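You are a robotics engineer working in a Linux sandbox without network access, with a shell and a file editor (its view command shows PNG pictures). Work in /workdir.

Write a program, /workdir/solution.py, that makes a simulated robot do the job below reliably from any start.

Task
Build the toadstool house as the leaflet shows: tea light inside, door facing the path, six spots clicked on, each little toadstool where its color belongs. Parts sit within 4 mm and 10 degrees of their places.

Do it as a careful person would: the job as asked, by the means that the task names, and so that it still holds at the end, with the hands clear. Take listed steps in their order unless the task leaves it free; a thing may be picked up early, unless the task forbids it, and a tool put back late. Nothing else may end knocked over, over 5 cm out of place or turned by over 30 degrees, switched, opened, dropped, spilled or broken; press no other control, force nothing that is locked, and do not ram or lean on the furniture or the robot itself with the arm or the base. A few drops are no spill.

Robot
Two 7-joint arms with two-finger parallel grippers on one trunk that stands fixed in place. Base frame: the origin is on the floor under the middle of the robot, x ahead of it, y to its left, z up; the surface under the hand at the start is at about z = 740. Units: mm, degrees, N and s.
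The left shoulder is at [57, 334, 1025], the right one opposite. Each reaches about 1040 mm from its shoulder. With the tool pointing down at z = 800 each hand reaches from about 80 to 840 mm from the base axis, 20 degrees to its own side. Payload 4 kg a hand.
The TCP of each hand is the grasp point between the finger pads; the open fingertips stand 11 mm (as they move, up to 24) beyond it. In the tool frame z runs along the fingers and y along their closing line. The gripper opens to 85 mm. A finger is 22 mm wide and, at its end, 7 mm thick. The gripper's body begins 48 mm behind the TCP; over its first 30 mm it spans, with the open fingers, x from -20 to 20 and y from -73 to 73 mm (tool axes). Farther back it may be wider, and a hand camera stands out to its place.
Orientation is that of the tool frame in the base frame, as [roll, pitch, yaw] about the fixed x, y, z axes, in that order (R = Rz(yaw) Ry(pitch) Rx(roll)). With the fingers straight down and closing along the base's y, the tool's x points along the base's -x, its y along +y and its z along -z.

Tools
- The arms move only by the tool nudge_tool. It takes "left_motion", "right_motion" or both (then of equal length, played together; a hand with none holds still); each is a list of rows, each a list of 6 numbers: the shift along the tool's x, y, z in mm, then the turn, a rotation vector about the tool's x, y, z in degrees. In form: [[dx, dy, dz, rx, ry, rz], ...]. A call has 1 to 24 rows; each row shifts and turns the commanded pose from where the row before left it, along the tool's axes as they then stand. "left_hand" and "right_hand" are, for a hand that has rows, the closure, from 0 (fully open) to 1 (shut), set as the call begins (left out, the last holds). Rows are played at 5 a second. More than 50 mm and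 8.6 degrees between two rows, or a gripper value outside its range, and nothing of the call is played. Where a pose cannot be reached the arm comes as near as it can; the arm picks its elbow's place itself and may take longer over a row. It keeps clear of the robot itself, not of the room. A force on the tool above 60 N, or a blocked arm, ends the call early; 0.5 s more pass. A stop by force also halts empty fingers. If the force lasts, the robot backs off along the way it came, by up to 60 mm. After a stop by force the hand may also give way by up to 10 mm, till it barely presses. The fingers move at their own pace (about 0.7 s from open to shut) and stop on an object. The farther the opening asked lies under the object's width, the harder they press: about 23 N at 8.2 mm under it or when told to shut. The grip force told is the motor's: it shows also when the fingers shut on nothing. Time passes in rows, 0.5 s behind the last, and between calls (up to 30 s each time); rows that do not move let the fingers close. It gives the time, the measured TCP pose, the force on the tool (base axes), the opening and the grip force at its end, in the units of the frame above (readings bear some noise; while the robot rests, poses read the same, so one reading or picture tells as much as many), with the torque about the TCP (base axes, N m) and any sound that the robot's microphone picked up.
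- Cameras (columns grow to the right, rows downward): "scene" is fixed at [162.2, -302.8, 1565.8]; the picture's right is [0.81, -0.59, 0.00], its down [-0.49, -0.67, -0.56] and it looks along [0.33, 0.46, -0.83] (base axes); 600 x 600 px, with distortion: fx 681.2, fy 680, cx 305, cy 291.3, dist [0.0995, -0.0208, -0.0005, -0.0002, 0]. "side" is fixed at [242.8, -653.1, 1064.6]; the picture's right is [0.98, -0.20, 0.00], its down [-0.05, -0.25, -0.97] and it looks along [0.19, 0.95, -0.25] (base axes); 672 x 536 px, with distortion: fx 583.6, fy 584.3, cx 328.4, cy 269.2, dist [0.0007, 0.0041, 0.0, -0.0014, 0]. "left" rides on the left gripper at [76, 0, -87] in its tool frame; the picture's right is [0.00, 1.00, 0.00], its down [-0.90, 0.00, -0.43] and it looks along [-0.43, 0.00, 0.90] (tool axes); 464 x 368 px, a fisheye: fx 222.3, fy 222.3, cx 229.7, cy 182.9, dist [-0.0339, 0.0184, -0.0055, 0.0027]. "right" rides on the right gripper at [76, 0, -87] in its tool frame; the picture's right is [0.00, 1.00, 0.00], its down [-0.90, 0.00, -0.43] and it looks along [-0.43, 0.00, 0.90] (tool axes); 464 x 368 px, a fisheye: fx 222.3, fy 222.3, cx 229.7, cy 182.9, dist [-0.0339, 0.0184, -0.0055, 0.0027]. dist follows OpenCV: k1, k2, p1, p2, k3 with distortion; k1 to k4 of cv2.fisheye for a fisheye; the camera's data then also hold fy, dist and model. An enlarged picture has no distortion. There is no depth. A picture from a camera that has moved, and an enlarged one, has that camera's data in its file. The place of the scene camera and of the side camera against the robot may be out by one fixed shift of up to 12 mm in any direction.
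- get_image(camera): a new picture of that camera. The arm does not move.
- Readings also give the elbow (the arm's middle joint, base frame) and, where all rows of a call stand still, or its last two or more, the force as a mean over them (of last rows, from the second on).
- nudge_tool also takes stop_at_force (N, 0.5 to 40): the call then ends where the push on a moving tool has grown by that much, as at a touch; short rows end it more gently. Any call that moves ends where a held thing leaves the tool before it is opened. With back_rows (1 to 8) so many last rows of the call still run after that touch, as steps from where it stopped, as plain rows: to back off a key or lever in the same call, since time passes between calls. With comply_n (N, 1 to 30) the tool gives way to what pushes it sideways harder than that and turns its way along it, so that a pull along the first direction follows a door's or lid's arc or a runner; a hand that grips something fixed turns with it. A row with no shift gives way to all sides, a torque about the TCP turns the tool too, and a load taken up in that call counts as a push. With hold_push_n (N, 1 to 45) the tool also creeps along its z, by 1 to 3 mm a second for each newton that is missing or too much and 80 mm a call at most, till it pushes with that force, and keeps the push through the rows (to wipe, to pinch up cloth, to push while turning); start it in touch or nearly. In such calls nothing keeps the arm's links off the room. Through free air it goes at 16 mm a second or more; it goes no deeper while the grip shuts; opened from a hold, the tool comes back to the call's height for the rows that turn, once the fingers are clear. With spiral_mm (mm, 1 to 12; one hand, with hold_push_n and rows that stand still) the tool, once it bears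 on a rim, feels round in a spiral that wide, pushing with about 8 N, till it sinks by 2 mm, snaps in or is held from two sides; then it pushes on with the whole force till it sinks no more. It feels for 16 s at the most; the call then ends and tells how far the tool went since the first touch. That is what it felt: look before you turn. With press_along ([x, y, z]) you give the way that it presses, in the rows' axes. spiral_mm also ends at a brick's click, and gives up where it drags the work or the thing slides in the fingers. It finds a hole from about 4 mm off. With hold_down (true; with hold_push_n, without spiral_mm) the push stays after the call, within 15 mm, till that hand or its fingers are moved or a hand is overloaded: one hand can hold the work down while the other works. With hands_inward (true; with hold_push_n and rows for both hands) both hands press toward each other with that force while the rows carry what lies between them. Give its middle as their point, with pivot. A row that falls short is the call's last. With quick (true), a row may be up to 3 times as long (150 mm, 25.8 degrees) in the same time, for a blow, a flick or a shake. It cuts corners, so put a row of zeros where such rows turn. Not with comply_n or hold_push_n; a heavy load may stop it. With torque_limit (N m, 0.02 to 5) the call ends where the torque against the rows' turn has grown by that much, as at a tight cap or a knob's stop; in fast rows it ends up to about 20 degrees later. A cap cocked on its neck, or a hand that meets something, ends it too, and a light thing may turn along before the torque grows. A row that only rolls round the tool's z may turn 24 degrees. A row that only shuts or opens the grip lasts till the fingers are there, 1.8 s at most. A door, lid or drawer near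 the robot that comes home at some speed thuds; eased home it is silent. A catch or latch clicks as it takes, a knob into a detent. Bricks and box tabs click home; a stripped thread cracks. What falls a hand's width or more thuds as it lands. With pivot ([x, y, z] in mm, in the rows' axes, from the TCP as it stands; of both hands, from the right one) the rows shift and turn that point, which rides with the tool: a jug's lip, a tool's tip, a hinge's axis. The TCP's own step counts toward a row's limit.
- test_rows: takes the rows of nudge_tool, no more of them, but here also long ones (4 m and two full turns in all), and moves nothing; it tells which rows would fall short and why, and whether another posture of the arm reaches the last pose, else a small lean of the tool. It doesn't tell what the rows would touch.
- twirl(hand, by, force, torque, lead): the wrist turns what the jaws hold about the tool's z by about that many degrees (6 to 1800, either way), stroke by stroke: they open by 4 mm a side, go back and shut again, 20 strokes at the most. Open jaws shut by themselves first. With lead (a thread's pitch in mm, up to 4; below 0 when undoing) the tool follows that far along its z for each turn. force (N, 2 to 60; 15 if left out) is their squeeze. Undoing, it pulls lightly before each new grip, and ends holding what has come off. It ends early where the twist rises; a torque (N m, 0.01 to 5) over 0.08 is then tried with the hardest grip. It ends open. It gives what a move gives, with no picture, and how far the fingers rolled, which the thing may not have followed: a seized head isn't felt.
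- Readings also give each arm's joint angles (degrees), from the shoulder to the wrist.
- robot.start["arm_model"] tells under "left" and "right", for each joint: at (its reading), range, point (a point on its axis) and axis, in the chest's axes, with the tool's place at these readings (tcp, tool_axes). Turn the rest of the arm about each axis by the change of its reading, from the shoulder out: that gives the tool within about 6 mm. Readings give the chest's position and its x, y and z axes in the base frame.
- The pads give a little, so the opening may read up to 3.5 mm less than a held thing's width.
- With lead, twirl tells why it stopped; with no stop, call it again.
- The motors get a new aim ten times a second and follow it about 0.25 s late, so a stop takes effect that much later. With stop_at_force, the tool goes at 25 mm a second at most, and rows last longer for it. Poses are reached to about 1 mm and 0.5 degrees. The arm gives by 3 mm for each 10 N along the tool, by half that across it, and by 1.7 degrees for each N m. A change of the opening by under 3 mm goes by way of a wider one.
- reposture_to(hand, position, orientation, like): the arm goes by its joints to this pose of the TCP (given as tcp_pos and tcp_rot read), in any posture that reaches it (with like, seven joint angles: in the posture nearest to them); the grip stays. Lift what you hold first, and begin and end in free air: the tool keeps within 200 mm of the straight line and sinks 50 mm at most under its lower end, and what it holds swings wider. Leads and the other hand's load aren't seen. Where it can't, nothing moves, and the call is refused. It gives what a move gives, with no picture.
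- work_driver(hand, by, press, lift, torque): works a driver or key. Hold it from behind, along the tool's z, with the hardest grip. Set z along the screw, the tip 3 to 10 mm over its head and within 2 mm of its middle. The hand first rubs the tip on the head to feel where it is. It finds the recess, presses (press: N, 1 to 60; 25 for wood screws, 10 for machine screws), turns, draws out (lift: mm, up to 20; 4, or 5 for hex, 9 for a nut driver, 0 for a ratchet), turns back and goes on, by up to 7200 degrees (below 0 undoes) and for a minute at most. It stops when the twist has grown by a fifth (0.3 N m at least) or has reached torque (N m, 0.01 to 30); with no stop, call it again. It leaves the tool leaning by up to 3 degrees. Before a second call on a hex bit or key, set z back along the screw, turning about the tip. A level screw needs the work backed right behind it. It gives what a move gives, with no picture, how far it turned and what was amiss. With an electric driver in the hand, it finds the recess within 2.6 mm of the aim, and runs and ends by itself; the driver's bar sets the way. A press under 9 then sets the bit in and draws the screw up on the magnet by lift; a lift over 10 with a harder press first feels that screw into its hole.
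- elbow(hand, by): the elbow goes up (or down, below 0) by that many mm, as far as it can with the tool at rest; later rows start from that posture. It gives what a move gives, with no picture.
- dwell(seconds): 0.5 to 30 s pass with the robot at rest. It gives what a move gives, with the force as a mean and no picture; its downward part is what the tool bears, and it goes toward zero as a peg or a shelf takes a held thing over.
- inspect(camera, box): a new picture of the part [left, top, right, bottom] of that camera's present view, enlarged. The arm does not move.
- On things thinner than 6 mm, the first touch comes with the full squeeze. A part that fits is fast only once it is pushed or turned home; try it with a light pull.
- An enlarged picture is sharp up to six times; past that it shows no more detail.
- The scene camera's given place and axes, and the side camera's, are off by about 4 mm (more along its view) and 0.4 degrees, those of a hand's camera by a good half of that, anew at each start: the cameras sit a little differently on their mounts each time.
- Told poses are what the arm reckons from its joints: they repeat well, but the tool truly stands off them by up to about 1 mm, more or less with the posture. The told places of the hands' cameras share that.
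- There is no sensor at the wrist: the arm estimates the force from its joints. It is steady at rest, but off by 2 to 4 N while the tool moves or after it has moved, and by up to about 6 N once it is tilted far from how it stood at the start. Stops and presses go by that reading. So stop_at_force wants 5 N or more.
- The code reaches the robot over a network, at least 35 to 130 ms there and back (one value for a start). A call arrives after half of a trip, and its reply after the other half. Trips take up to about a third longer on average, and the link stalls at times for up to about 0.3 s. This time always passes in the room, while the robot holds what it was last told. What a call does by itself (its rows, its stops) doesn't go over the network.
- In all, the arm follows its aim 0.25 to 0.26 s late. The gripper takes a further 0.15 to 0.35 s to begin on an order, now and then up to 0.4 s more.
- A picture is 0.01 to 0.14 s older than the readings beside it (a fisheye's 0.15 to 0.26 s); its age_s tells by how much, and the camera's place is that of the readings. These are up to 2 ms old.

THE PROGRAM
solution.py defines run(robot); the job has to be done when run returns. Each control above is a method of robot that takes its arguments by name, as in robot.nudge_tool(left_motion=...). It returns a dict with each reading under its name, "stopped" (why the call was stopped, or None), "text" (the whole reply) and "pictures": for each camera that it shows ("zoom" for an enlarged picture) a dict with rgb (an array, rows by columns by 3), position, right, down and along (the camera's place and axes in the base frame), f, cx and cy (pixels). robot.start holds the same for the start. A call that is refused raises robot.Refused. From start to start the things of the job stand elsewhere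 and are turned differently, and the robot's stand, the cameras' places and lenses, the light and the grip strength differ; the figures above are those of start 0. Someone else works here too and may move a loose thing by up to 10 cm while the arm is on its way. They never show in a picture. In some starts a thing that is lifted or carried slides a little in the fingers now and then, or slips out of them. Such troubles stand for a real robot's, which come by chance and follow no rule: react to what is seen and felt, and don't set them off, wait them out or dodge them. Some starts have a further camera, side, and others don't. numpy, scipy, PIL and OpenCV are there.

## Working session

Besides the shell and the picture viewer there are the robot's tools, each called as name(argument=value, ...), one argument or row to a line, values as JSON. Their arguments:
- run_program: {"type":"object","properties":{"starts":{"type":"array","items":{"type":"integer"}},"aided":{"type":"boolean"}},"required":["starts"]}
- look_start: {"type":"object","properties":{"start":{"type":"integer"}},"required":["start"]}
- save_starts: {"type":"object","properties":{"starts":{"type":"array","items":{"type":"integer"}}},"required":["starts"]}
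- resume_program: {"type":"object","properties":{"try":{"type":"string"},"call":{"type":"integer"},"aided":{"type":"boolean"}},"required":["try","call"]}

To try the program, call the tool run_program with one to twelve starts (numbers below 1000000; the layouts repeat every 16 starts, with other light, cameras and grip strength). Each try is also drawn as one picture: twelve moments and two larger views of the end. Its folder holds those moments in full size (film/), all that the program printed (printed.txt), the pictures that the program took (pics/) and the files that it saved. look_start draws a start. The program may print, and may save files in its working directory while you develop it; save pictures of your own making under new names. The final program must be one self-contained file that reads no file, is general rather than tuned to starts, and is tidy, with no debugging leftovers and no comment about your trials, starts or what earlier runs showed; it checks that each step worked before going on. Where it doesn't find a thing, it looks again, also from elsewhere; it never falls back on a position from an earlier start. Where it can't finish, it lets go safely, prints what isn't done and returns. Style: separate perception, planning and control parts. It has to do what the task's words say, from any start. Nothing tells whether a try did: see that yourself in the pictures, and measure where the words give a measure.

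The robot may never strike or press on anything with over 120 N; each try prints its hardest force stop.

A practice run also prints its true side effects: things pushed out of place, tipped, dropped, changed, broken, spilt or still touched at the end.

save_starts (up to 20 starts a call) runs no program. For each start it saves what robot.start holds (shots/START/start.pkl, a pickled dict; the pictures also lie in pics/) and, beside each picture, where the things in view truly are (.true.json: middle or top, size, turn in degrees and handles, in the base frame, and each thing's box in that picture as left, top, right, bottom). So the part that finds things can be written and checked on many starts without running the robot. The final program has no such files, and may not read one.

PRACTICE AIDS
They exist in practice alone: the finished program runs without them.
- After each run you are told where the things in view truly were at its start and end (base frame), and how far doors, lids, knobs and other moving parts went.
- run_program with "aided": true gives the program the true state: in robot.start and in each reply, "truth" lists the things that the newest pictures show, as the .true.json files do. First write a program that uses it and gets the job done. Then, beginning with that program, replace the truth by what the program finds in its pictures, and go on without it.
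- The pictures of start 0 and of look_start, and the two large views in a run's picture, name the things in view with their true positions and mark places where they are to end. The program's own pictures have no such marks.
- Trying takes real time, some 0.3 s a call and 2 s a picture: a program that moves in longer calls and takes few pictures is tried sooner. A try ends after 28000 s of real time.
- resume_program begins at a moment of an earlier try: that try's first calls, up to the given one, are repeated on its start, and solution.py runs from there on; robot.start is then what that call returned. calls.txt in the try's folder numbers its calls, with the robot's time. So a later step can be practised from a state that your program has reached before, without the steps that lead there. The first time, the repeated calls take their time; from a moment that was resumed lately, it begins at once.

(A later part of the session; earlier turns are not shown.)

```bash
cd /workdir; cat src/e_plan.py
```

```text
# =============================================================================
# Planning: reach, room, grasps and paths
# =============================================================================

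UPPER_ARM, FOREARM, WRIST_TO_TCP = 421.0, 314.0, 309.5
DOWN = np.diag([1.0, -1.0, -1.0])       # fingers down, the camera on the far side


def orientation(heading, lean=(0, 0)):
    """The hand with its camera side toward the heading, then leant by a level rotation vector."""
    return turn((*lean, 0)) @ turn(Z * heading) @ DOWN


def heading_and_lean(frame):
    lean = turn_vector(turn_onto(-Z, frame[:3, 2]))
    return yaw_of(turn(-lean) @ frame[:3, :3]), lean[:2]


def posture(shoulder, hands):
    """With the elbow up: the distance from shoulder to wrist, the wrist's bend and its roll."""
    along, camera_side = hands[..., :3, 2], hands[..., :3, 0]
    to_wrist = hands[..., :3, 3] - WRIST_TO_TCP * along - shoulder
    distance = np.linalg.norm(to_wrist, axis=-1, keepdims=True)
    line = to_wrist / distance
    ahead = (UPPER_ARM ** 2 - FOREARM ** 2 + distance ** 2) / (2 * distance)
    elbow = ahead * line + np.sqrt((UPPER_ARM ** 2 - ahead ** 2).clip(0)) * unit(Z - line * line[..., 2:])
    forearm = unit(to_wrist - elbow)
    outer = unit(forearm - along * np.sum(forearm * along, -1, keepdims=True))
    side = np.where(np.sum(outer * np.cross(along, np.cross(line, Z)), -1) > 0, -1, 1)
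    outer = outer * side[..., None]
    roll = np.arctan2(-np.sum(np.cross(outer, camera_side) * along, -1), np.sum(outer * camera_side, -1))
    return distance[..., 0], side * angle_between(forearm, along), np.degrees(roll)


def reach_cost(shoulder, hands):
    """How awkward these poses are for an arm; infinite where it cannot take them."""
    distance, bend, roll = posture(shoulder, hands)
    wrist = hands[..., :3, 3] - WRIST_TO_TCP * hands[..., :3, 2]
    cost = (0.2 * (distance - 660).clip(0) + 0.1 * (380 - distance).clip(0) + 0.25 * (22 - bend).clip(0)
            + 0.02 * np.abs(roll) + 0.2 * (np.abs(roll) - 115).clip(0)
            + 0.03 * (-np.sign(shoulder[1]) * wrist[..., 1]).clip(0))
    able = (distance < 724) & (distance > 230) & (np.abs(bend) < 108) & (np.abs(roll) < 160) & (wrist[..., 0] > 170)
    return np.where(able, cost, np.inf)


def straight_path(shoulder, start, goal, mm=40.0, degrees=8.0):
    """Poses along a straight line; the hand turns the way that keeps its roll in range."""
    def unwound(hand):
        heading, lean = heading_and_lean(hand)
        outward = hand[:3, 3] - WRIST_TO_TCP * hand[:3, 2] - shoulder
        expected = np.degrees(np.arctan2(outward[1], outward[0])) + posture(shoulder, hand)[2]
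        return np.r_[hand[:3, 3], expected + wrap(heading - expected), lean]

    first, last = unwound(start), unwound(goal)
    if np.linalg.norm(turn_vector(inverse(start) @ goal)) < 15:
        last[3] = first[3] + wrap(last[3] - first[3])
    change = last - first
    turning = np.hypot(change[3], np.linalg.norm(change[4:]))
    steps = int(max(np.linalg.norm(change[:3]) / mm, turning / degrees)) + 1
    return [pose(orientation(v[3], v[4:]), v[:3]) for v in np.linspace(first, last, steps + 1)]


@functools.lru_cache(128)
def hand_points(opening, widest):
    """Points that cover the hand, and how much room each wants under it."""
    points, room = [], []
    for box in hand_boxes(opening, widest):
        pad = box[2][1] > fingertip(opening) - 10
        spacing = 3 if pad else 6 if box[2][1] > -70 else 12
        axes = [np.linspace(low, high, int((high - low) / spacing) + 2) for low, high in box]
        grid = np.stack(np.meshgrid(*axes, indexing="ij"), -1)
        shell = np.ones(grid.shape[:3], bool)
        shell[1:-1, 1:-1, 1:-1] = False
        points.append(grid[shell])
        room.append(np.full(shell.sum(), 1.1 if pad else 4.0))
    return np.vstack(points), np.concatenate(room)


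class Obstacles:
    """The height of everything on the table, mm by mm, grown sideways by three margins."""
    MARGINS = (1, 3, 8)

    def __init__(self, world, without=None):
        self.table, self.edge, self.clutter = world.table, world.edge, world.clutter
        self.bodies = world.bodies(without=without)
        self.limit = np.array(self.clutter.shape) * int(MAP_STEP) - 1
        self.roof = next((thing.frame for thing in world.of(ROOF) if thing.built), None)
        unbuilt = [kind for kind in PARTS if sum(thing.built for thing in world.of(kind)) < kind.count]
        tallest = max((kind.shape.corners[:, 2].max() for kind in unbuilt), default=0)
        self.cruise = world.table + tallest + 8         # over any loose part, wherever it has been put
        self.layers = self.layers_of(self.bodies)

    def layers_of(self, bodies):
        heights = np.kron(self.clutter + self.table, np.ones((int(MAP_STEP),) * 2)).astype(np.float32)
        for shape, frame in bodies:
            points = apply(frame, shape.skin).astype(np.float32)
            np.maximum.at(heights, self.cells(points), points[:, 2])
        return {margin: cv2.dilate(heights, cv2.getStructuringElement(cv2.MORPH_ELLIPSE, (2 * margin + 1,) * 2))
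                for margin in self.MARGINS}

    def layers_under_roof(self):
        return self.layers_of([body for body in self.bodies if body[1][2, 3] < self.roof[2, 3] - 1])

    def cells(self, points):
        cells = np.clip((points[..., :2] - FIELD[0] + 0.5).astype(int), 0, self.limit)
        return cells[..., 0], cells[..., 1]

    def height_at(self, xy):
        return np.clip(self.layers[8][self.cells(xy)] - self.table, 0, 100)

    def lift_needed(self, hands, points, room, margin, eaves=False):
        """By how much each pose must rise for the points (hand frame) to have their room.

        With eaves, the space under the roof's brim counts as free.
        """
        placed = points @ np.swapaxes(hands[..., :3, :3], -1, -2) + hands[..., None, :3, 3]
        cells, z = self.cells(placed), placed[..., 2]
        tops = self.layers[margin][cells]
        if eaves and self.roof is not None:
            tops = np.where(z < self.roof[2, 3] + 3.5, self.layers_under_roof[margin][cells], tops)
        return np.max(tops + room - z, axis=-1)

    def free_places(self, radius):
        """Places on the bare table, 20 mm apart, and the room around each."""
        room = ndimage.distance_transform_edt(np.pad(np.abs(self.layers[1][::4, ::4] - self.table) < 0.5, 1))
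        room = 4 * room[1:-1:5, 1:-1:5]
        cells = np.argwhere(room > radius)
        return FIELD[0] + 20.0 * cells, room[tuple(cells.T)]

    def path(self, shoulder, start, goal, points, loaded):
        """A way for the hand and its load (points in the hand's frame); a load goes round rather than over."""
        straight = np.array(straight_path(shoulder, start, goal, 12, 4))
        hands = self.raised(straight, points)
        climb = hands[:, 2, 3].max() - max(start[2, 3], goal[2, 3])
        if loaded and climb > 30:
            sideways = np.sin(np.linspace(0, np.pi, len(hands)))[:, None] * unit(np.cross(Z, goal[:3, 3] - start[:3, 3]))
            ways = [hands]
            for bow in (-240, -180, -120, -60, 60, 120, 180, 240):
                ways.append(self.raised(np.array(paced([*map(shifted, straight, bow * sideways)], 12, 4)), points))
            hands = min(ways, key=lambda way: self.hazard(shoulder, way))
        return [start, hands[0], *hands, hands[-1], goal]

    def raised(self, hands, points):
        """A row of poses lifted over the obstacles, in one rise and one descent."""
        lifts = self.lift_needed(hands, points, 12, 8).clip(0)
        lowest = (points @ hands[:, 2, :3].T).min(0) + hands[:, 2, 3]
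        from_ends = np.minimum(*[np.linalg.norm(hands[:, :2, 3] - end[:2, 3], axis=1) for end in hands[[0, -1]]])
        lifts = np.maximum(lifts, (self.cruise - lowest) * (from_ends > 20))
        heights, result = hands[:, 2, 3] + ndimage.maximum_filter1d(lifts, 5), hands.copy()
        result[:, 2, 3] = np.minimum(np.maximum.accumulate(heights), np.maximum.accumulate(heights[::-1])[::-1])
        return result

    def hazard(self, shoulder, hands):
        """What speaks against a way for a load: its length, its height, the table's edge and the arm's reach."""
        places = hands[:, :3, 3]
        risks = (1 + ((places[:, 2] - self.cruise - 40).clip(0) / 25) ** 2
                 + ((self.edge + 120 - places[:, 0]).clip(0) / 25) ** 2 + reach_cost(shoulder, hands) / 5)
        return np.sum(risks * (np.linalg.norm(np.gradient(places, axis=0), axis=1) + 1))


@dataclass
class Grasp:
    hand: np.ndarray            # the hand's pose in the part's frame
    centre: np.ndarray          # the point between the pads, in the part's frame
    width: float
    cost: float = 0.0


@functools.lru_cache(None)
def grasps_of(kind):
    result = []
    foot = kind.shape.corners[kind.shape.corners[:, 2] < 0.1]
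    tilts = [0, *[sign * tilt for tilt in (10, 20, *range(30, 181, 15)) for sign in (1, -1)]]
    for grip, tilt, flip in itertools.product(kind.grips, tilts, (1, -1)):
        if not grip.tilts[0] <= tilt <= grip.tilts[1] or flip < 0 and kind.symmetry % 2 == 0:
            continue
        rotation = turn(grip.across * tilt) @ np.c_[np.cross(Z, flip * grip.across), flip * grip.across, -Z]
        depths = {*(grip.depth * np.array([1, 0.75, 0.5, 0.3])), min(grip.depth, 2.2)}
        for aside, depth in itertools.product((0, 5, -5, 8, -8), depths):
            hand = pose(rotation, grip.centre - rotation @ (aside, 0, fingertip(grip.width) - depth))
            blind = kind.entry >= 10 and hidden(apply(hand, CAMERA_AT), foot, [(kind.shape, pose())]).mean() > 0.88
            shallow = 1 - depth / grip.depth
            cost = grip.cost + 0.28 * aside ** 2 + 30 * shallow ** 2 + 8 * shallow + 20 * blind
            result.append(Grasp(hand, np.array(grip.centre), grip.width, cost))
    return result


def pinches(shape, rotation):
    """Wherever a hand so turned (part's frame) can close on a part with the pads bearing opposite each other."""
    local = shape.skin[::len(shape.skin) // 2500 + 1] @ rotation
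    low, high, middle = local.min(0), local.max(0), shape.middle @ rotation
    tips = np.array(list(itertools.product(np.arange(low[0] - 6, high[0] + 6, 3.0),
                                           np.arange(low[2] + 2, min(high[2], low[2] + 36), 1.3))))
    between = (np.abs(local[:, 0] - tips[:, :1]) < 11) & (local[:, 2] < tips[:, 1:])
    contacts = []
    for side in (1, -1):
        outward = np.where(between, side * local[:, 1].astype(np.float32), np.float32(-99))
        touching = (outward > outward.max(1, keepdims=True) - 0.3).astype(np.float32)
        contacts.append(touching @ local.astype(np.float32) / touching.sum(1, keepdims=True))
    centres, spans = np.mean(contacts, 0), contacts[0] - contacts[1]
    widths, askew = spans[:, 1] + 0.3, angle_between(spans, Y)
    depths = tips[:, 1] - np.maximum(contacts[0][:, 2], contacts[1][:, 2])
    aside = np.maximum(*[np.abs(contact[:, 0] - tips[:, 0]) for contact in contacts])
    costs = 100 / depths.clip(1) + 0.28 * aside ** 2 + askew + 0.5 * np.linalg.norm(centres - middle, axis=1)
    firm = between.any(1) & (depths > 2) & (aside < 9) & (askew < 17) & (widths > 4) & (widths < FULL_OPENING - 6)
    return [Grasp(pose(rotation, rotation @ (tips[k, 0], centres[k, 1], tips[k, 1] - fingertip(widths[k]))),
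                  rotation @ centres[k], round(widths[k]), costs[k]) for k in np.flatnonzero(firm)]


def equivalents(kind, frame):
    """The poses in which a part looks the same as in this one."""
    return np.array([frame @ flat_pose(0, 0, 0, 360 * k / kind.symmetry) for k in range(kind.symmetry)])


@dataclass
class Transfer:
    """One arm takes a part from one pose to another with one grasp."""
    arm: object
    grasp: Grasp
    start: np.ndarray           # the part's poses, turned to suit the grasp
    goal: np.ndarray            # None: wherever it can be left
    opening: float              # of the fingers, on the way down and on letting go
    release: float
    retreat: np.ndarray         # the straight way by which the hand comes to the part and takes it off
    cost: float

    @property
    def taking(self):
        return self.start @ self.grasp.hand

    @property
    def hover(self):
        return shifted(self.taking, self.retreat + Z * (HOVER - RETREAT))

    @property
    def leaving(self):
        return self.taking if self.goal is None else self.goal @ self.grasp.hand


# Ever tighter ways for the fingers: extra opening, margin to the sides, mm by which they may graze, cost.
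TAKING = ((16, 8, 0, 0), (16, 3, 0, 3), (9, 3, 0, 8), (8, 1, 0, 22), (5, 1, 0, 35), (5, 1, 1.3, 50))
LEAVING = ((6, 8, 0, 0), (6, 3, 0, 3), (5, 1, 0, 14), (5, 1, 1.3, 35))
HOVER, RETREAT, DRAW = 60.0, 35.0, 60.0


def upward_retreat(hand):
    """The shift that takes a hand up along the faces of its pads."""
    return RETREAT * unit(Z - hand[:3, 1] * hand[2, 1])


def pose_costs(arm, hands, per_degree):
    """What speaks against an arm's gripping in these poses, whatever stands around."""
    tilt, skew = angle_between(hands[:, :3, 2], -Z), np.abs(hands[:, 2, 1])
    raised = hands.copy()
    raised[:, 2, 3] += HOVER + 20
    cost = per_degree * tilt + 0.004 * tilt ** 2 + 40 * skew + np.maximum(reach_cost(arm.shoulder, hands),
                                                                          reach_cost(arm.shoulder, raised))
    for refused in arm.refused:
        cost[(np.linalg.norm(hands[:, :3, 3] - refused[:3, 3], axis=1) < 40)
             & (np.einsum("nij,ij->n", hands[:, :3, :3], refused[:3, :3]) > 2.9)] = np.inf
    return np.where((tilt < 68) & (skew < 0.6), cost, np.inf)


def room_costs(obstacles, hands, wanted, width, choices, eaves=False):
    """For each wanted pose the cost of the best opening that has room there, and that opening."""
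    costs, openings, wanted = np.full(len(hands), np.inf), np.zeros(len(hands)), wanted.copy()
    for extra, margin, grazing, cost in choices[::-1]:
        if width + extra > FULL_OPENING or not wanted.any():
            break
        points, room = hand_points(width, width + extra)
        wanted[wanted] = obstacles.lift_needed(hands[wanted], points, room, margin, eaves) <= grazing
        costs[wanted], openings[wanted] = cost, width + extra
    return costs, openings


def plan_transfer(arms, obstacles, kind, frame, goals, limit=260.0):
    """The cheapest way to take a part from its pose to one of the goals, or None."""
    starts, options, by_rotation = equivalents(kind, frame), [], {}
    for arm, grasp in itertools.product(arms, grasps_of(kind)):
        key = arm, grasp.hand[:3, :3].tobytes(), grasp.width
        if key not in by_rotation:
            picks = starts @ grasp.hand
            swing = np.degrees(Rotation.from_matrix(arm.hand[:3, :3].T @ picks[:, :3, :3]).magnitude())
            by_rotation[key] = (pose_costs(arm, picks, 0.15) + 0.02 * swing + (5 if arm.parked else 0),
                                pose_costs(arm, goals @ grasp.hand, 0.3))
        taking, leaving = by_rotation[key]
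        options.append((grasp.cost + taking.min() + leaving.min(), arm, grasp, taking, leaving))
    best = None
    for bound, arm, grasp, taking, leaving in sorted(options, key=lambda option: option[0]):
        if bound >= limit:
            break
        picks, places = starts @ grasp.hand, goals @ grasp.hand
        room, openings = room_costs(obstacles, picks, taking - taking.min() < limit - bound, grasp.width, TAKING)
        taking = grasp.cost + taking + room
        room, releases = room_costs(obstacles, places, taking.min() + leaving < limit, grasp.width, LEAVING)
        total = taking[:, None] + leaving + room + 0.02 * angle_between(picks[:, None, :3, 0], places[None, :, :3, 0])
        i, j = np.unravel_index(total.argmin(), total.shape)
        if total[i, j] < limit:
            best = Transfer(arm, grasp, starts[i], goals[j], openings[i], releases[j], upward_retreat(picks[i]),
                            total[i, j])
            limit = best.cost - 2 - 0.03 * best.cost
    return best


def plan_rescue(arms, obstacles, thing):
    """Any way at all to draw an awkwardly lying part out along the fingers, or None."""
    shape, frame = thing.body
    axes = sorted(frame[:3, :3].T, key=lambda axis: abs(axis[2]))
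    heading = np.degrees(np.arctan2(*(frame[:2, 2] if lean_of(frame) > 30 else axes[0][:2])[::-1]))
    closings = axes + [turn(Z * (heading + more)) @ turn(Y * skew) @ X for more in range(0, 180, 15)
                       for skew in (0, 18, -18)]
    lodged = max(obstacles.lift_needed(frame, shape.skin, 0, 1, True), 0)
    options = []
    for closing, tilt in itertools.product(closings, (0, 15, -15, 30, -30, 45, -45, 58, -58)):
        along = turn(closing * tilt) @ unit(closing * closing[2] - Z)
        passing = np.array([shifted(frame, -along * way) for way in np.linspace(4, DRAW, 12)])
        if abs(closing[2]) > 0.6 or obstacles.lift_needed(passing, shape.patches[0], 0, 1, True).max() > lodged:
            continue
        grasps = pinches(shape, frame[:3, :3].T @ np.c_[np.cross(closing, along), closing, along])
        grasps += [replace(grasp, hand=grasp.hand @ flat_pose(0, 0, 0, 180)) for grasp in grasps]
        for arm in arms if grasps else ():
            costs = pose_costs(arm, frame @ np.array([grasp.hand for grasp in grasps]), 0.15)
            options += [(grasp.cost + cost, arm, grasp) for grasp, cost in zip(grasps, costs) if np.isfinite(cost)]
    best, limit = None, np.inf
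    for bound, arm, grasp in sorted(options, key=lambda option: option[0]):
        if bound >= limit:
            break
        hand = frame @ grasp.hand
        (room,), (opening,) = room_costs(obstacles, hand[None], np.array([True]), grasp.width, TAKING, True)
        if bound + room < limit:
            best = Transfer(arm, grasp, frame, None, opening, opening, -DRAW * hand[:3, 2], bound + room)
            limit = best.cost - 5
    return best


def plan_set_down(arms, obstacles, thing, rest, toward, apart=0.0):
    """A transfer to a free place on the table, where the part will lie so and be handy for the goal."""
    kind = thing.kind
    places, room = obstacles.free_places(kind.shape.radius + 16)
    taker, placer = [min(arms, key=lambda arm: np.linalg.norm(arm.shoulder[:2] - at[:2])) for at in (thing.middle, toward)]
    away = np.linalg.norm(places - thing.middle[:2], axis=1)
    merit = np.minimum(room, 80) - 0.04 * away - 1000 * (away < apart)
    for arm in (taker, placer):
        distance = np.linalg.norm(places - arm.shoulder[:2], axis=1)
        merit -= 0.3 * (distance - 600).clip(0) + 0.2 * (420 - distance).clip(0)
    plans = []
    for _ in range(min(3, len(places))):
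        place = places[merit.argmax()]
        merit[np.linalg.norm(places - place, axis=1) < 70] -= 1000
        goals = np.array([resting_pose(kind, rest, place, obstacles.table, yaw) for yaw in range(0, 360, 15)])
        plans.append(plan_transfer(arms, obstacles, kind, thing.frame, goals))
        if plans[-1] and plans[-1].cost < 60:
            break
    return min(filter(None, plans), key=lambda plan: plan.cost, default=None)


def plan_leaving(arm, obstacles, goals):
    """For a load that has slid: the best of the goals and the opening to leave it with, or None."""
    hands = goals @ inverse(arm.load.in_hand)
    costs = pose_costs(arm, hands, 0.3) + [0.05 * gap_between(hand, arm.hand)[1] for hand in hands]
    room, releases = room_costs(obstacles, hands, np.isfinite(costs), round(arm.width), LEAVING)
    best = np.argmin(costs + room)
    return (goals[best], releases[best]) if np.isfinite(costs[best] + room[best]) else None


def plan_put_away(arm, obstacles):
    """A pose at a free place near by in which the arm can leave its load: at rest if it can, else as it hangs."""
    load, kind = arm.load, arm.load.thing.kind
    places, room = obstacles.free_places(kind.shape.radius + 16)
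    merit = np.minimum(room, 70) - 0.1 * np.linalg.norm(places - arm.hand[:2, 3], axis=1)
    merit -= 0.3 * (np.linalg.norm(places - arm.shoulder[:2], axis=1) - 600).clip(0)
    ways = [(turn(rest), 40 if any(rest) else 0) for rest in kind.rests] + [((arm.hand @ load.in_hand)[:3, :3], 110)]
    options = []
    for place, (rotation, penalty) in itertools.product(places[np.argsort(-merit)[:24:4]], ways):
        goals = np.array([standing_pose(kind.shape, rotation, place, obstacles.table, yaw) for yaw in range(0, 360, 30)])
        if penalty == 40:
            goals = np.vstack([equivalents(kind, goal) for goal in goals])
        hands = goals @ inverse(load.in_hand)
        costs = pose_costs(arm, hands, 0.3) + penalty
        for k in np.argsort(costs)[:6]:
            lift = obstacles.lift_needed(hands[k], *hand_points(round(arm.width), round(arm.width) + 6), 3)
            options.append((costs[k] + 12 * max(lift, 0), goals[k]))
    return min(options, key=lambda option: option[0])[1]


def viewpoint(arm, point, distance, headings, leans=(0, 10, 20, 30, 40), sideways=0, off_axis=15):
    """A pose in reach from which the hand's camera looks down on a point, or None."""
    outward = unit(np.r_[point[:2] - arm.shoulder[:2], 0])
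    sight = distance * np.array([-np.sin(np.radians(off_axis)), 0, np.cos(np.radians(off_axis))])
    hands, costs = [], []
    for lean, (k, heading) in itertools.product(leans, enumerate(headings)):
        rotation = orientation(heading, (lean * np.cross(outward, Z) + sideways * outward)[:2])
        hands.append(pose(rotation, point - rotation @ (arm.lens.mount[:3, 3] + sight)))
        costs.append(reach_cost(arm.shoulder, hands[-1]) + 1.5 * lean + 3 * k)
    return hands[np.argmin(costs)] if np.isfinite(min(costs)) else None
```

```bash
cd /workdir; cat src/f_control.py src/g_scout.py
```

```text
# =============================================================================
# Control: moving the arms, gripping, pressing and taking pictures
# =============================================================================

STROKE = 85.7                   # the opening that a closure of 0 stands for
PAD_GIVE = 2                    # how far a held part sinks into the two pads
TOUCH = 8.0                     # the force that counts as a touch
USUAL_POSTURE = (0, 30, 0, 85, 0, 75, 0)        # joint angles with the elbow up, all far from their ends


class Setback(Exception):
    """Something went otherwise than planned, so the robot has to take stock."""


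class OutOfReach(Setback):
    """An arm could not get to a pose."""


class Lost(Setback):
    """A part has gone astray near a known place."""

    def __init__(self, kind, place, how):
        super().__init__(f"the {kind.name} {how}")
        self.kind, self.place = kind, place


@dataclass
class Load:
    """A part in the fingers."""
    thing: Thing
    grasp: Grasp
    in_hand: np.ndarray         # its pose in the hand as last seen
    expected: np.ndarray        # and as taken, or as seen after it last slid
    slid: bool = False


def rows_through(poses):
    steps = [inverse(a) @ b for a, b in zip(poses, poses[1:])]
    return [[*map(float, step[:3, 3]), *map(float, turn_vector(step))] for step in steps]


class Arm:
    def __init__(self, robot, side, readings):
        self.robot, self.side, self.readings = robot, side, readings
        self.shoulder = np.array([57.0, 334.0 if side == "left" else -334.0, 1025.0])
        self.home = pose(DOWN, (330, 1.6 * self.shoulder[1], 1050))
        self.fisheye = robot.get_image(camera=side)["pictures"][side]
        axes = Rotation.from_matrix(np.transpose([self.fisheye[axis] for axis in ("right", "down", "along")]))
        self.lens = Lens(inverse(self.hand) @ pose(axes.as_matrix(), self.fisheye["position"]))
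        self.aim = self.hand    # the commanded pose, which each move reaches with a small chance error
        self.fixes = 1          # how many readings have gone into the aim
        self.parked = False
        self.load = None
        self.sounds = ""
        self.refused = []       # poses that the arm could not take, or in which it got no hold

    @property
    def hand(self):
        rotation = Rotation.from_euler("xyz", self.readings[self.side + "_tcp_rot"], degrees=True)
        return pose(rotation.as_matrix(), self.readings[self.side + "_tcp_pos"])

    @property
    def width(self):
        return self.readings[self.side + "_width"]

    @property
    def twisted(self):
        """Whether the shoulder has gone over to a posture that soon runs into the joints' ends."""
        swing, raising, twist = self.readings[self.side + "_joint angles"][:3]
        return raising < 0 or max(abs(swing), abs(twist)) > 125

    def outline(self, opening=None):
        """Points that cover the hand and its load, in the hand's frame."""
        widths = sorted(map(round, (self.width, opening or self.width)))
        points = hand_points(*widths)[0]
        if self.load:
            skin = self.load.thing.kind.shape.skin
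            points = np.vstack([points, apply(self.load.in_hand, skin[::len(skin) // 3000 + 1])])
        return points

    def command(self, tool, **arguments):
        try:
            return getattr(self.robot, tool)(**arguments)
        except self.robot.Refused as refusal:
            raise Setback(f"{tool} was refused: {refusal}") from refusal

    def play(self, poses, opening=None, **options):
        """Takes the hand through poses; returns why it stopped before their end, if it did."""
        if opening is not None:
            options[self.side + "_hand"] = float(np.clip(1 - opening / STROKE, 0, 1))
        for first in range(0, len(poses), 24):
            way = [self.aim, *poses[first:first + 24]]
            reply = self.command("nudge_tool", **{self.side + "_motion": rows_through(way)}, **options)
            self.readings.update(reply)
            self.sounds += str(reply.get("heard", ""))
            self.aim = way[-1]
            if reply["stopped"]:
                self.aim, self.fixes = self.hand, 1
                break
        self.check_load()
        return reply["stopped"]

    def check_load(self):
        if self.load and (self.width < max(1.2, self.load.grasp.width - 12)
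                          or "left the tool" in str(self.readings["stopped"])):
            kind, self.load = self.load.thing.kind, None
            raise Lost(kind, self.hand[:2, 3], "slipped out of the fingers")

    def untwist(self):
        """Rises over everything, then goes home by the joints and into the usual posture, if it can."""
        rise = max(self.home[2, 3] - self.aim[2, 3], 0)
        self.play(paced([self.aim, shifted(self.aim, Z * rise)], 30, 8)[1:])
        if self.hand[2, 3] > self.home[2, 3] - 80:
            angles = Rotation.from_matrix(self.home[:3, :3]).as_euler("xyz", degrees=True)
            with contextlib.suppress(self.robot.Refused):
                self.readings.update(self.robot.reposture_to(hand=self.side, position=self.home[:3, 3].tolist(),
                                                             orientation=angles.tolist(), like=list(USUAL_POSTURE)))
        self.aim, self.fixes = self.hand, 1
        self.check_load()

    def follow(self, poses, opening=None, pace=40.0):
        """Moves through free air."""
        for way in (poses, poses[-1:]):
            stopped = self.play(paced([self.aim, *way, way[-1]], pace, 8)[1:], opening)
            if stopped:
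                raise Setback(f"the {self.side} arm {stopped}")
            error = inverse(self.aim) @ self.hand
            if max(gap_between(self.aim, self.hand)) < 3:
                self.fixes = min(self.fixes + 1, 4)
                self.aim = self.aim @ small_motion(np.r_[error[:3, 3], turn_vector(error)] / self.fixes)
                return
            self.aim, self.fixes = self.hand, 1
        self.refused.append(poses[-1])
        raise OutOfReach(f"the {self.side} arm fell short")

    def feel_to(self, goal, force=TOUCH, pace=5.0):
        """Moves slowly; returns whether a touch stopped it."""
        return bool(self.play([*paced([self.aim, goal], pace, 4)[1:], goal], stop_at_force=force))

    def set_fingers(self, opening):
        self.play([self.aim] * 4, opening)

    def withdraw(self, retreat=None):
        """Takes the open fingers off a part, along their faces and then up."""
        clear = shifted(self.aim, upward_retreat(self.aim) if retreat is None else retreat)
        self.follow([clear, shifted(clear, Z * (HOVER - RETREAT))], pace=12)

    def reaches(self, poses):
        """Whether the arm can go through these poses, one after the other."""
        way = [self.aim]
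        for goal in poses:
            way += straight_path(self.shoulder, way[-1], goal, 250, 45)[1:]
        reply = self.command("test_rows", **{self.side + "_motion": rows_through(way)[:24]})
        return "fall short" not in reply["text"]

    def look(self, point, radius):
        """An enlarged picture of what lies within the radius of a point."""
        hand, camera = self.hand, self.fisheye
        local = apply(inverse(hand @ self.lens.mount), point)
        angle = np.radians(angle_between(local, Z))
        spread = angle * np.polyval([*camera["dist"][::-1], 1], angle ** 2)
        centre = camera["f"] * spread * unit(local[:2]) + (camera["cx"], camera["cy"])
        half = max(34, camera["f"] * np.arctan(radius / np.linalg.norm(local)))
        size = np.array(camera["rgb"].shape[1::-1])
        centre = np.clip(centre, 20, size - 20)
        box = np.round([*np.maximum(centre - half, 0), *np.minimum(centre + half, size)]).astype(int)
        picture = self.command("inspect", camera=self.side, box=box.tolist())["pictures"]["zoom"]
        return View(picture, self.lens, hand, [(hand_shape(max(0, round(self.width) - PAD_GIVE)), hand)])


class Mover:
    """Takes one hand at a time over the table, clear of all that is known to stand there."""

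    def __init__(self, robot, world):
        readings = dict(robot.start)
        self.arms = [Arm(robot, side, readings) for side in ("left", "right")]
        self.world = world

    def travel(self, arm, goal, opening=None):
        self.make_way(arm)
        arm.parked = False
        self.go(arm, goal, opening)

    def go(self, arm, goal, opening=None):
        """Moves over the obstacles; an arm that is twisted or falls short starts anew from its usual posture."""
        def follow_path():
            way = Obstacles(self.world).path(arm.shoulder, arm.aim, goal, arm.outline(opening), arm.load is not None)
            arm.follow(way, opening, 20 if arm.load else 40)

        if not arm.twisted:
            try:
                return follow_path()
            except OutOfReach:
                arm.refused.pop()
        arm.untwist()
        follow_path()

    def forget_refusals(self):
        for arm in self.arms:
            arm.refused.clear()

    def make_way(self, arm):
        for other in self.arms:
            if other is not arm:
                self.park(other)

    def park(self, arm):
        if not arm.parked:
            self.go(arm, arm.home)
            arm.parked = True

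    def cleared(self, arm, goal):
        """The pose, raised as far as the hand and its load need to be free."""
        return shifted(goal, Z * max(0, Obstacles(self.world).lift_needed(goal, arm.outline(), 12, 8)))


# =============================================================================
# Looking around: where the cameras go, and what is made of their pictures
# =============================================================================

TABLE = 740.0
SWEEP = {"right": (-270, -120, 30), "left": (480, 330, 180)}
SWEEP_XS = (370, 560, 750)
ROUND_TRIP = ((-140, 5, 0), (-70, 5, 20), (0, 5, 0), (0, 32, 0), (70, 5, -20), (140, 5, 0), (140, 30, 0))


def levelled(frame, like):
    return flat_pose(*frame[:2, 3], like[2, 3], yaw_of(frame))


class Scout:
    """Keeps the world's record true, with the cameras on the hands."""

    def __init__(self, mover, world):
        self.mover, self.world = mover, world
        self.surveyed = False

    def views_from(self, arm, hands, point, radius):
        """Pictures of a point from those of the poses that are in reach."""
        views = []
        for hand in hands:
            if hand is not None:
                with contextlib.suppress(OutOfReach):
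                    self.mover.travel(arm, self.mover.cleared(arm, hand), FULL_OPENING)
                    views.append(arm.look(point, radius))
        return views

    def sweep(self):
        """Pictures of the whole table."""
        views = []
        for arm in self.mover.arms[::-1]:
            for row, y in enumerate(SWEEP[arm.side]):
                for x in SWEEP_XS[::-1 if row % 2 else 1]:
                    point = np.array([x, y, TABLE + 5])
                    views += self.views_from(arm, [viewpoint(arm, point, 315, (0,), off_axis=12)], point, 135)
        return views

    def calibrate(self, arm):
        """Looks at the nearer plate from all sides to learn how the camera sits on the hand."""
        plate = min(self.world.things, key=lambda thing: np.linalg.norm(thing.middle[:2] - arm.shoulder[:2]))
        outward = np.degrees(np.arctan2(*(plate.middle - arm.shoulder)[1::-1]))
        hands = [viewpoint(arm, plate.middle, 245, (outward + heading,), (lean, lean + 12), sideways, 22)
                 for heading, lean, sideways in ROUND_TRIP]
        views = self.views_from(arm, hands, plate.middle, 125)
        frame, disagreement = calibrate(arm.lens, views, plate.kind.shape, plate.frame)
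        plate.frame = levelled(frame, flat_pose(0, 0, TABLE))
        return disagreement

    def take_stock(self):
        """Looks over the whole table and records where everything is."""
        views = self.sweep()
        if self.surveyed:
            self.resurvey(views)
        else:
            self.survey(views)
            self.surveyed = True

    def survey(self, views):
        self.world.things.clear()
        for arm in self.mover.arms:
            arm.lens.learn_table([view for view in views if view.lens is arm.lens])
        for kind in (BASE, RACK):
            self.world.search(views, kind, FOUND)
        if not self.world.of(BASE):
            raise Setback("the garden base is not in sight")
        self.world.of(BASE)[0].built = True
        self.world.map_clutter(views)
        for arm in self.mover.arms:
            self.calibrate(arm)
        self.find_parts(views)

    def resurvey(self, views):
        """The base and the loose things may have been moved."""
        world, base = self.world, self.world.of(BASE)[0]
        seen = world.identify(views, BASE, base.middle[:2], 8, base)
        if seen.quality < FOUND:
            bare = World(world.table)
            bare.search(views, BASE, FOUND)
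            if not bare.things:
                raise Setback("the garden base is not in sight")
            seen = bare.things[0]
        world.move(base, levelled(seen.frame, base.frame))
        doubtful = []
        for thing in [thing for thing in world.things if not thing.built]:
            seen = world.refined(views_of(views, thing.middle), thing, (1, 2), world.bodies(thing.middle, 80, thing))
            world.things.remove(thing)
            if seen.quality > (CERTAIN if thing.kind in PARTS else FOUND):
                world.things.append(seen)
            elif seen.quality > 0.3:
                doubtful.append(thing)
        world.search(views, RACK, FOUND)
        self.find_parts(views, doubtful)

    def find_parts(self, views, doubtful=()):
        """Searches the pictures for the parts, then looks from close by wherever a missing one may be."""
        world = self.world
        world.map_clutter(views)
        seeds = {kind: world.search(views, kind, CERTAIN) for kind in PARTS}
        world.map_clutter(views)
        for kind in PARTS:
            near = 20 + 0.6 * kind.shape.radius
            places = [(thing.middle[:2], near) for thing in doubtful if thing.kind is kind]
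            places += [(xy, near) for xy in seeds[kind][:8]]
            if kind in world.lost_at:
                places.insert(2, (world.lost_at[kind], 65))
            empty = []
            for xy, reach in places:
                if world.missing(kind) and all(np.linalg.norm(xy - other) + reach > 1.6 * near for other in empty):
                    empty += [] if self.examine(kind, xy, reach) else [xy]
        world.map_clutter(views)

    def views_round(self, xy, radius):
        """Pictures of a place from four sides."""
        point = np.array([*xy, TABLE + 20 + 0.7 * Obstacles(self.world).height_at(xy)])
        arm = min(self.mover.arms, key=lambda arm: np.linalg.norm(arm.shoulder[:2] - xy))
        outward = np.degrees(np.arctan2(*(point - arm.shoulder)[1::-1]))
        hands = [viewpoint(arm, point, 150 + radius, outward + heading * np.array([1, 0.8]), off_axis=33)
                 for heading in (-130, -45, 45, 130)]
        return self.views_from(arm, hands, point, radius)

    def examine(self, kind, xy, reach):
        """Looks at a place from all sides and records such a part if one is there, however it lies."""
        world, views = self.world, self.views_round(xy, reach + kind.shape.radius + 8)
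        thing = world.recognise(views, kind, xy, reach) if views else None
        if thing is None or thing.quality < FOUND or not world.is_new(thing):
            return None
        thing.examined = True
        world.things.append(thing)
        world.carve(views)
        return thing

    def reexamine(self, thing):
        """Corrects a loose part's pose by looking from all sides; returns whether it is there."""
        self.world.things.remove(thing)
        seen = self.examine(thing.kind, thing.middle[:2], 20)
        if seen:
            vars(thing).update(vars(seen))
            self.world.things[self.world.things.index(seen)] = thing
        return seen is not None

    def locate(self, arm, thing):
        """Corrects a loose part's pose from where the hand is, or else from all sides; returns whether it is there."""
        views, others = [arm.look(thing.middle, thing.kind.shape.radius + 22)], self.world.bodies(thing.middle, 80, thing)
        seen = self.world.refined(views, thing, (0.7, 1) if thing.examined else (2, 4), others)
        sure = thing.examined and seen.quality > CERTAIN
        if not sure:
            seen = ranked(views, [seen, self.world.identify(views, thing.kind, thing.middle[:2], 10, thing)], others)[0]
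        if sure or seen.quality > (0.9 if seen.rest else thing.kind.sure):
            thing.frame, thing.rest, thing.quality = seen.frame, seen.rest, seen.quality
            return True
        return thing.examined or self.reexamine(thing)

    def strays(self, things):
        """Those of the built parts that are no longer seen in their places."""
        world = self.world
        views = self.views_round(world.of(BASE)[0].middle[:2], 150)
        return [thing for thing in things
                if world.refined(views, thing, (1, 2), world.bodies(thing.middle, 80, thing)).quality < 0.45]

    def vantage(self, arm, anchor, seat, goal, entry):
        """A pose near the goal from which the camera sees the seat's surroundings past the load."""
        near = apply(anchor.frame, anchor.kind.shape.patches[0])
        near = near[np.argsort(np.linalg.norm(near - seat, axis=1))[:60]]
        options = []
        for back in (0, 25, 50, 80, 110):
            hand = self.mover.cleared(arm, shifted(goal, Z * (entry + 22) - back * unit(goal[:3, 0] * (1, 1, 0))))
            screens = [(hand_shape(round(arm.width)), hand), (arm.load.thing.kind.shape, hand @ arm.load.in_hand)]
            share = 1 - hidden(apply(hand, arm.lens.mount[:3, 3]), near, screens).mean()
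            options.append((100 * min(share, 0.7) - 0.1 * back - 0.1 * reach_cost(arm.shoulder, hand), hand))
        return max(options, key=lambda option: option[0])[1]

    def sight_anchor(self, arm, anchor, seat, doubt):
        """The pose of what a part goes onto, as this arm sees it around the seat."""
        view = arm.look(seat, 55)
        if arm.load:
            view.screens.append((arm.load.thing.kind.shape, view.hand @ arm.load.in_hand))
        others = self.world.bodies(seat, 80, anchor)
        fit = fit_edges([view], anchor.kind.shape, anchor.frame, (doubt, doubt, 0.5, 0.15, 0.15, 0.8 * doubt),
                        pose(at=seat), others)
        if fit.support < 0.43 or fit.samples < 80:
            return None
        self.world.move(anchor, levelled(fit.frame, anchor.frame))
        return fit.frame

    def sight_load(self, arm):
        """Corrects the pose of the held part in the hand; returns whether it could be made out."""
        load, hand = arm.load, arm.hand
        kind, frame = load.thing.kind, hand @ load.expected
        fit = fit_held(arm.look(apply(frame, kind.shape.middle), kind.shape.radius + 9), kind, frame, load.grasp.centre)
        load.in_hand = inverse(hand) @ fit.frame
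        shift, turning = gap_between(*[frame @ pose(at=load.grasp.centre) for frame in (load.expected, load.in_hand)])
        if shift > 1.8 or turning > 3.5:
            load.expected, load.slid = load.in_hand, True
        return fit.support > 0.5

    def sight_seated(self, arm, kind, seat):
        """Whether a part that has been let go sits at its seat."""
        views = [arm.look(apply(seat, kind.shape.middle), kind.shape.radius + 15)]
        fit = fit_edges(views, kind.shape, seat, (1.2, 1.2, 1.2, 2, 2, 1.5), others=self.world.bodies(seat[:3, 3], 80))
        return fit.support > 0.55 and sits_at(kind, fit.frame, seat)
```

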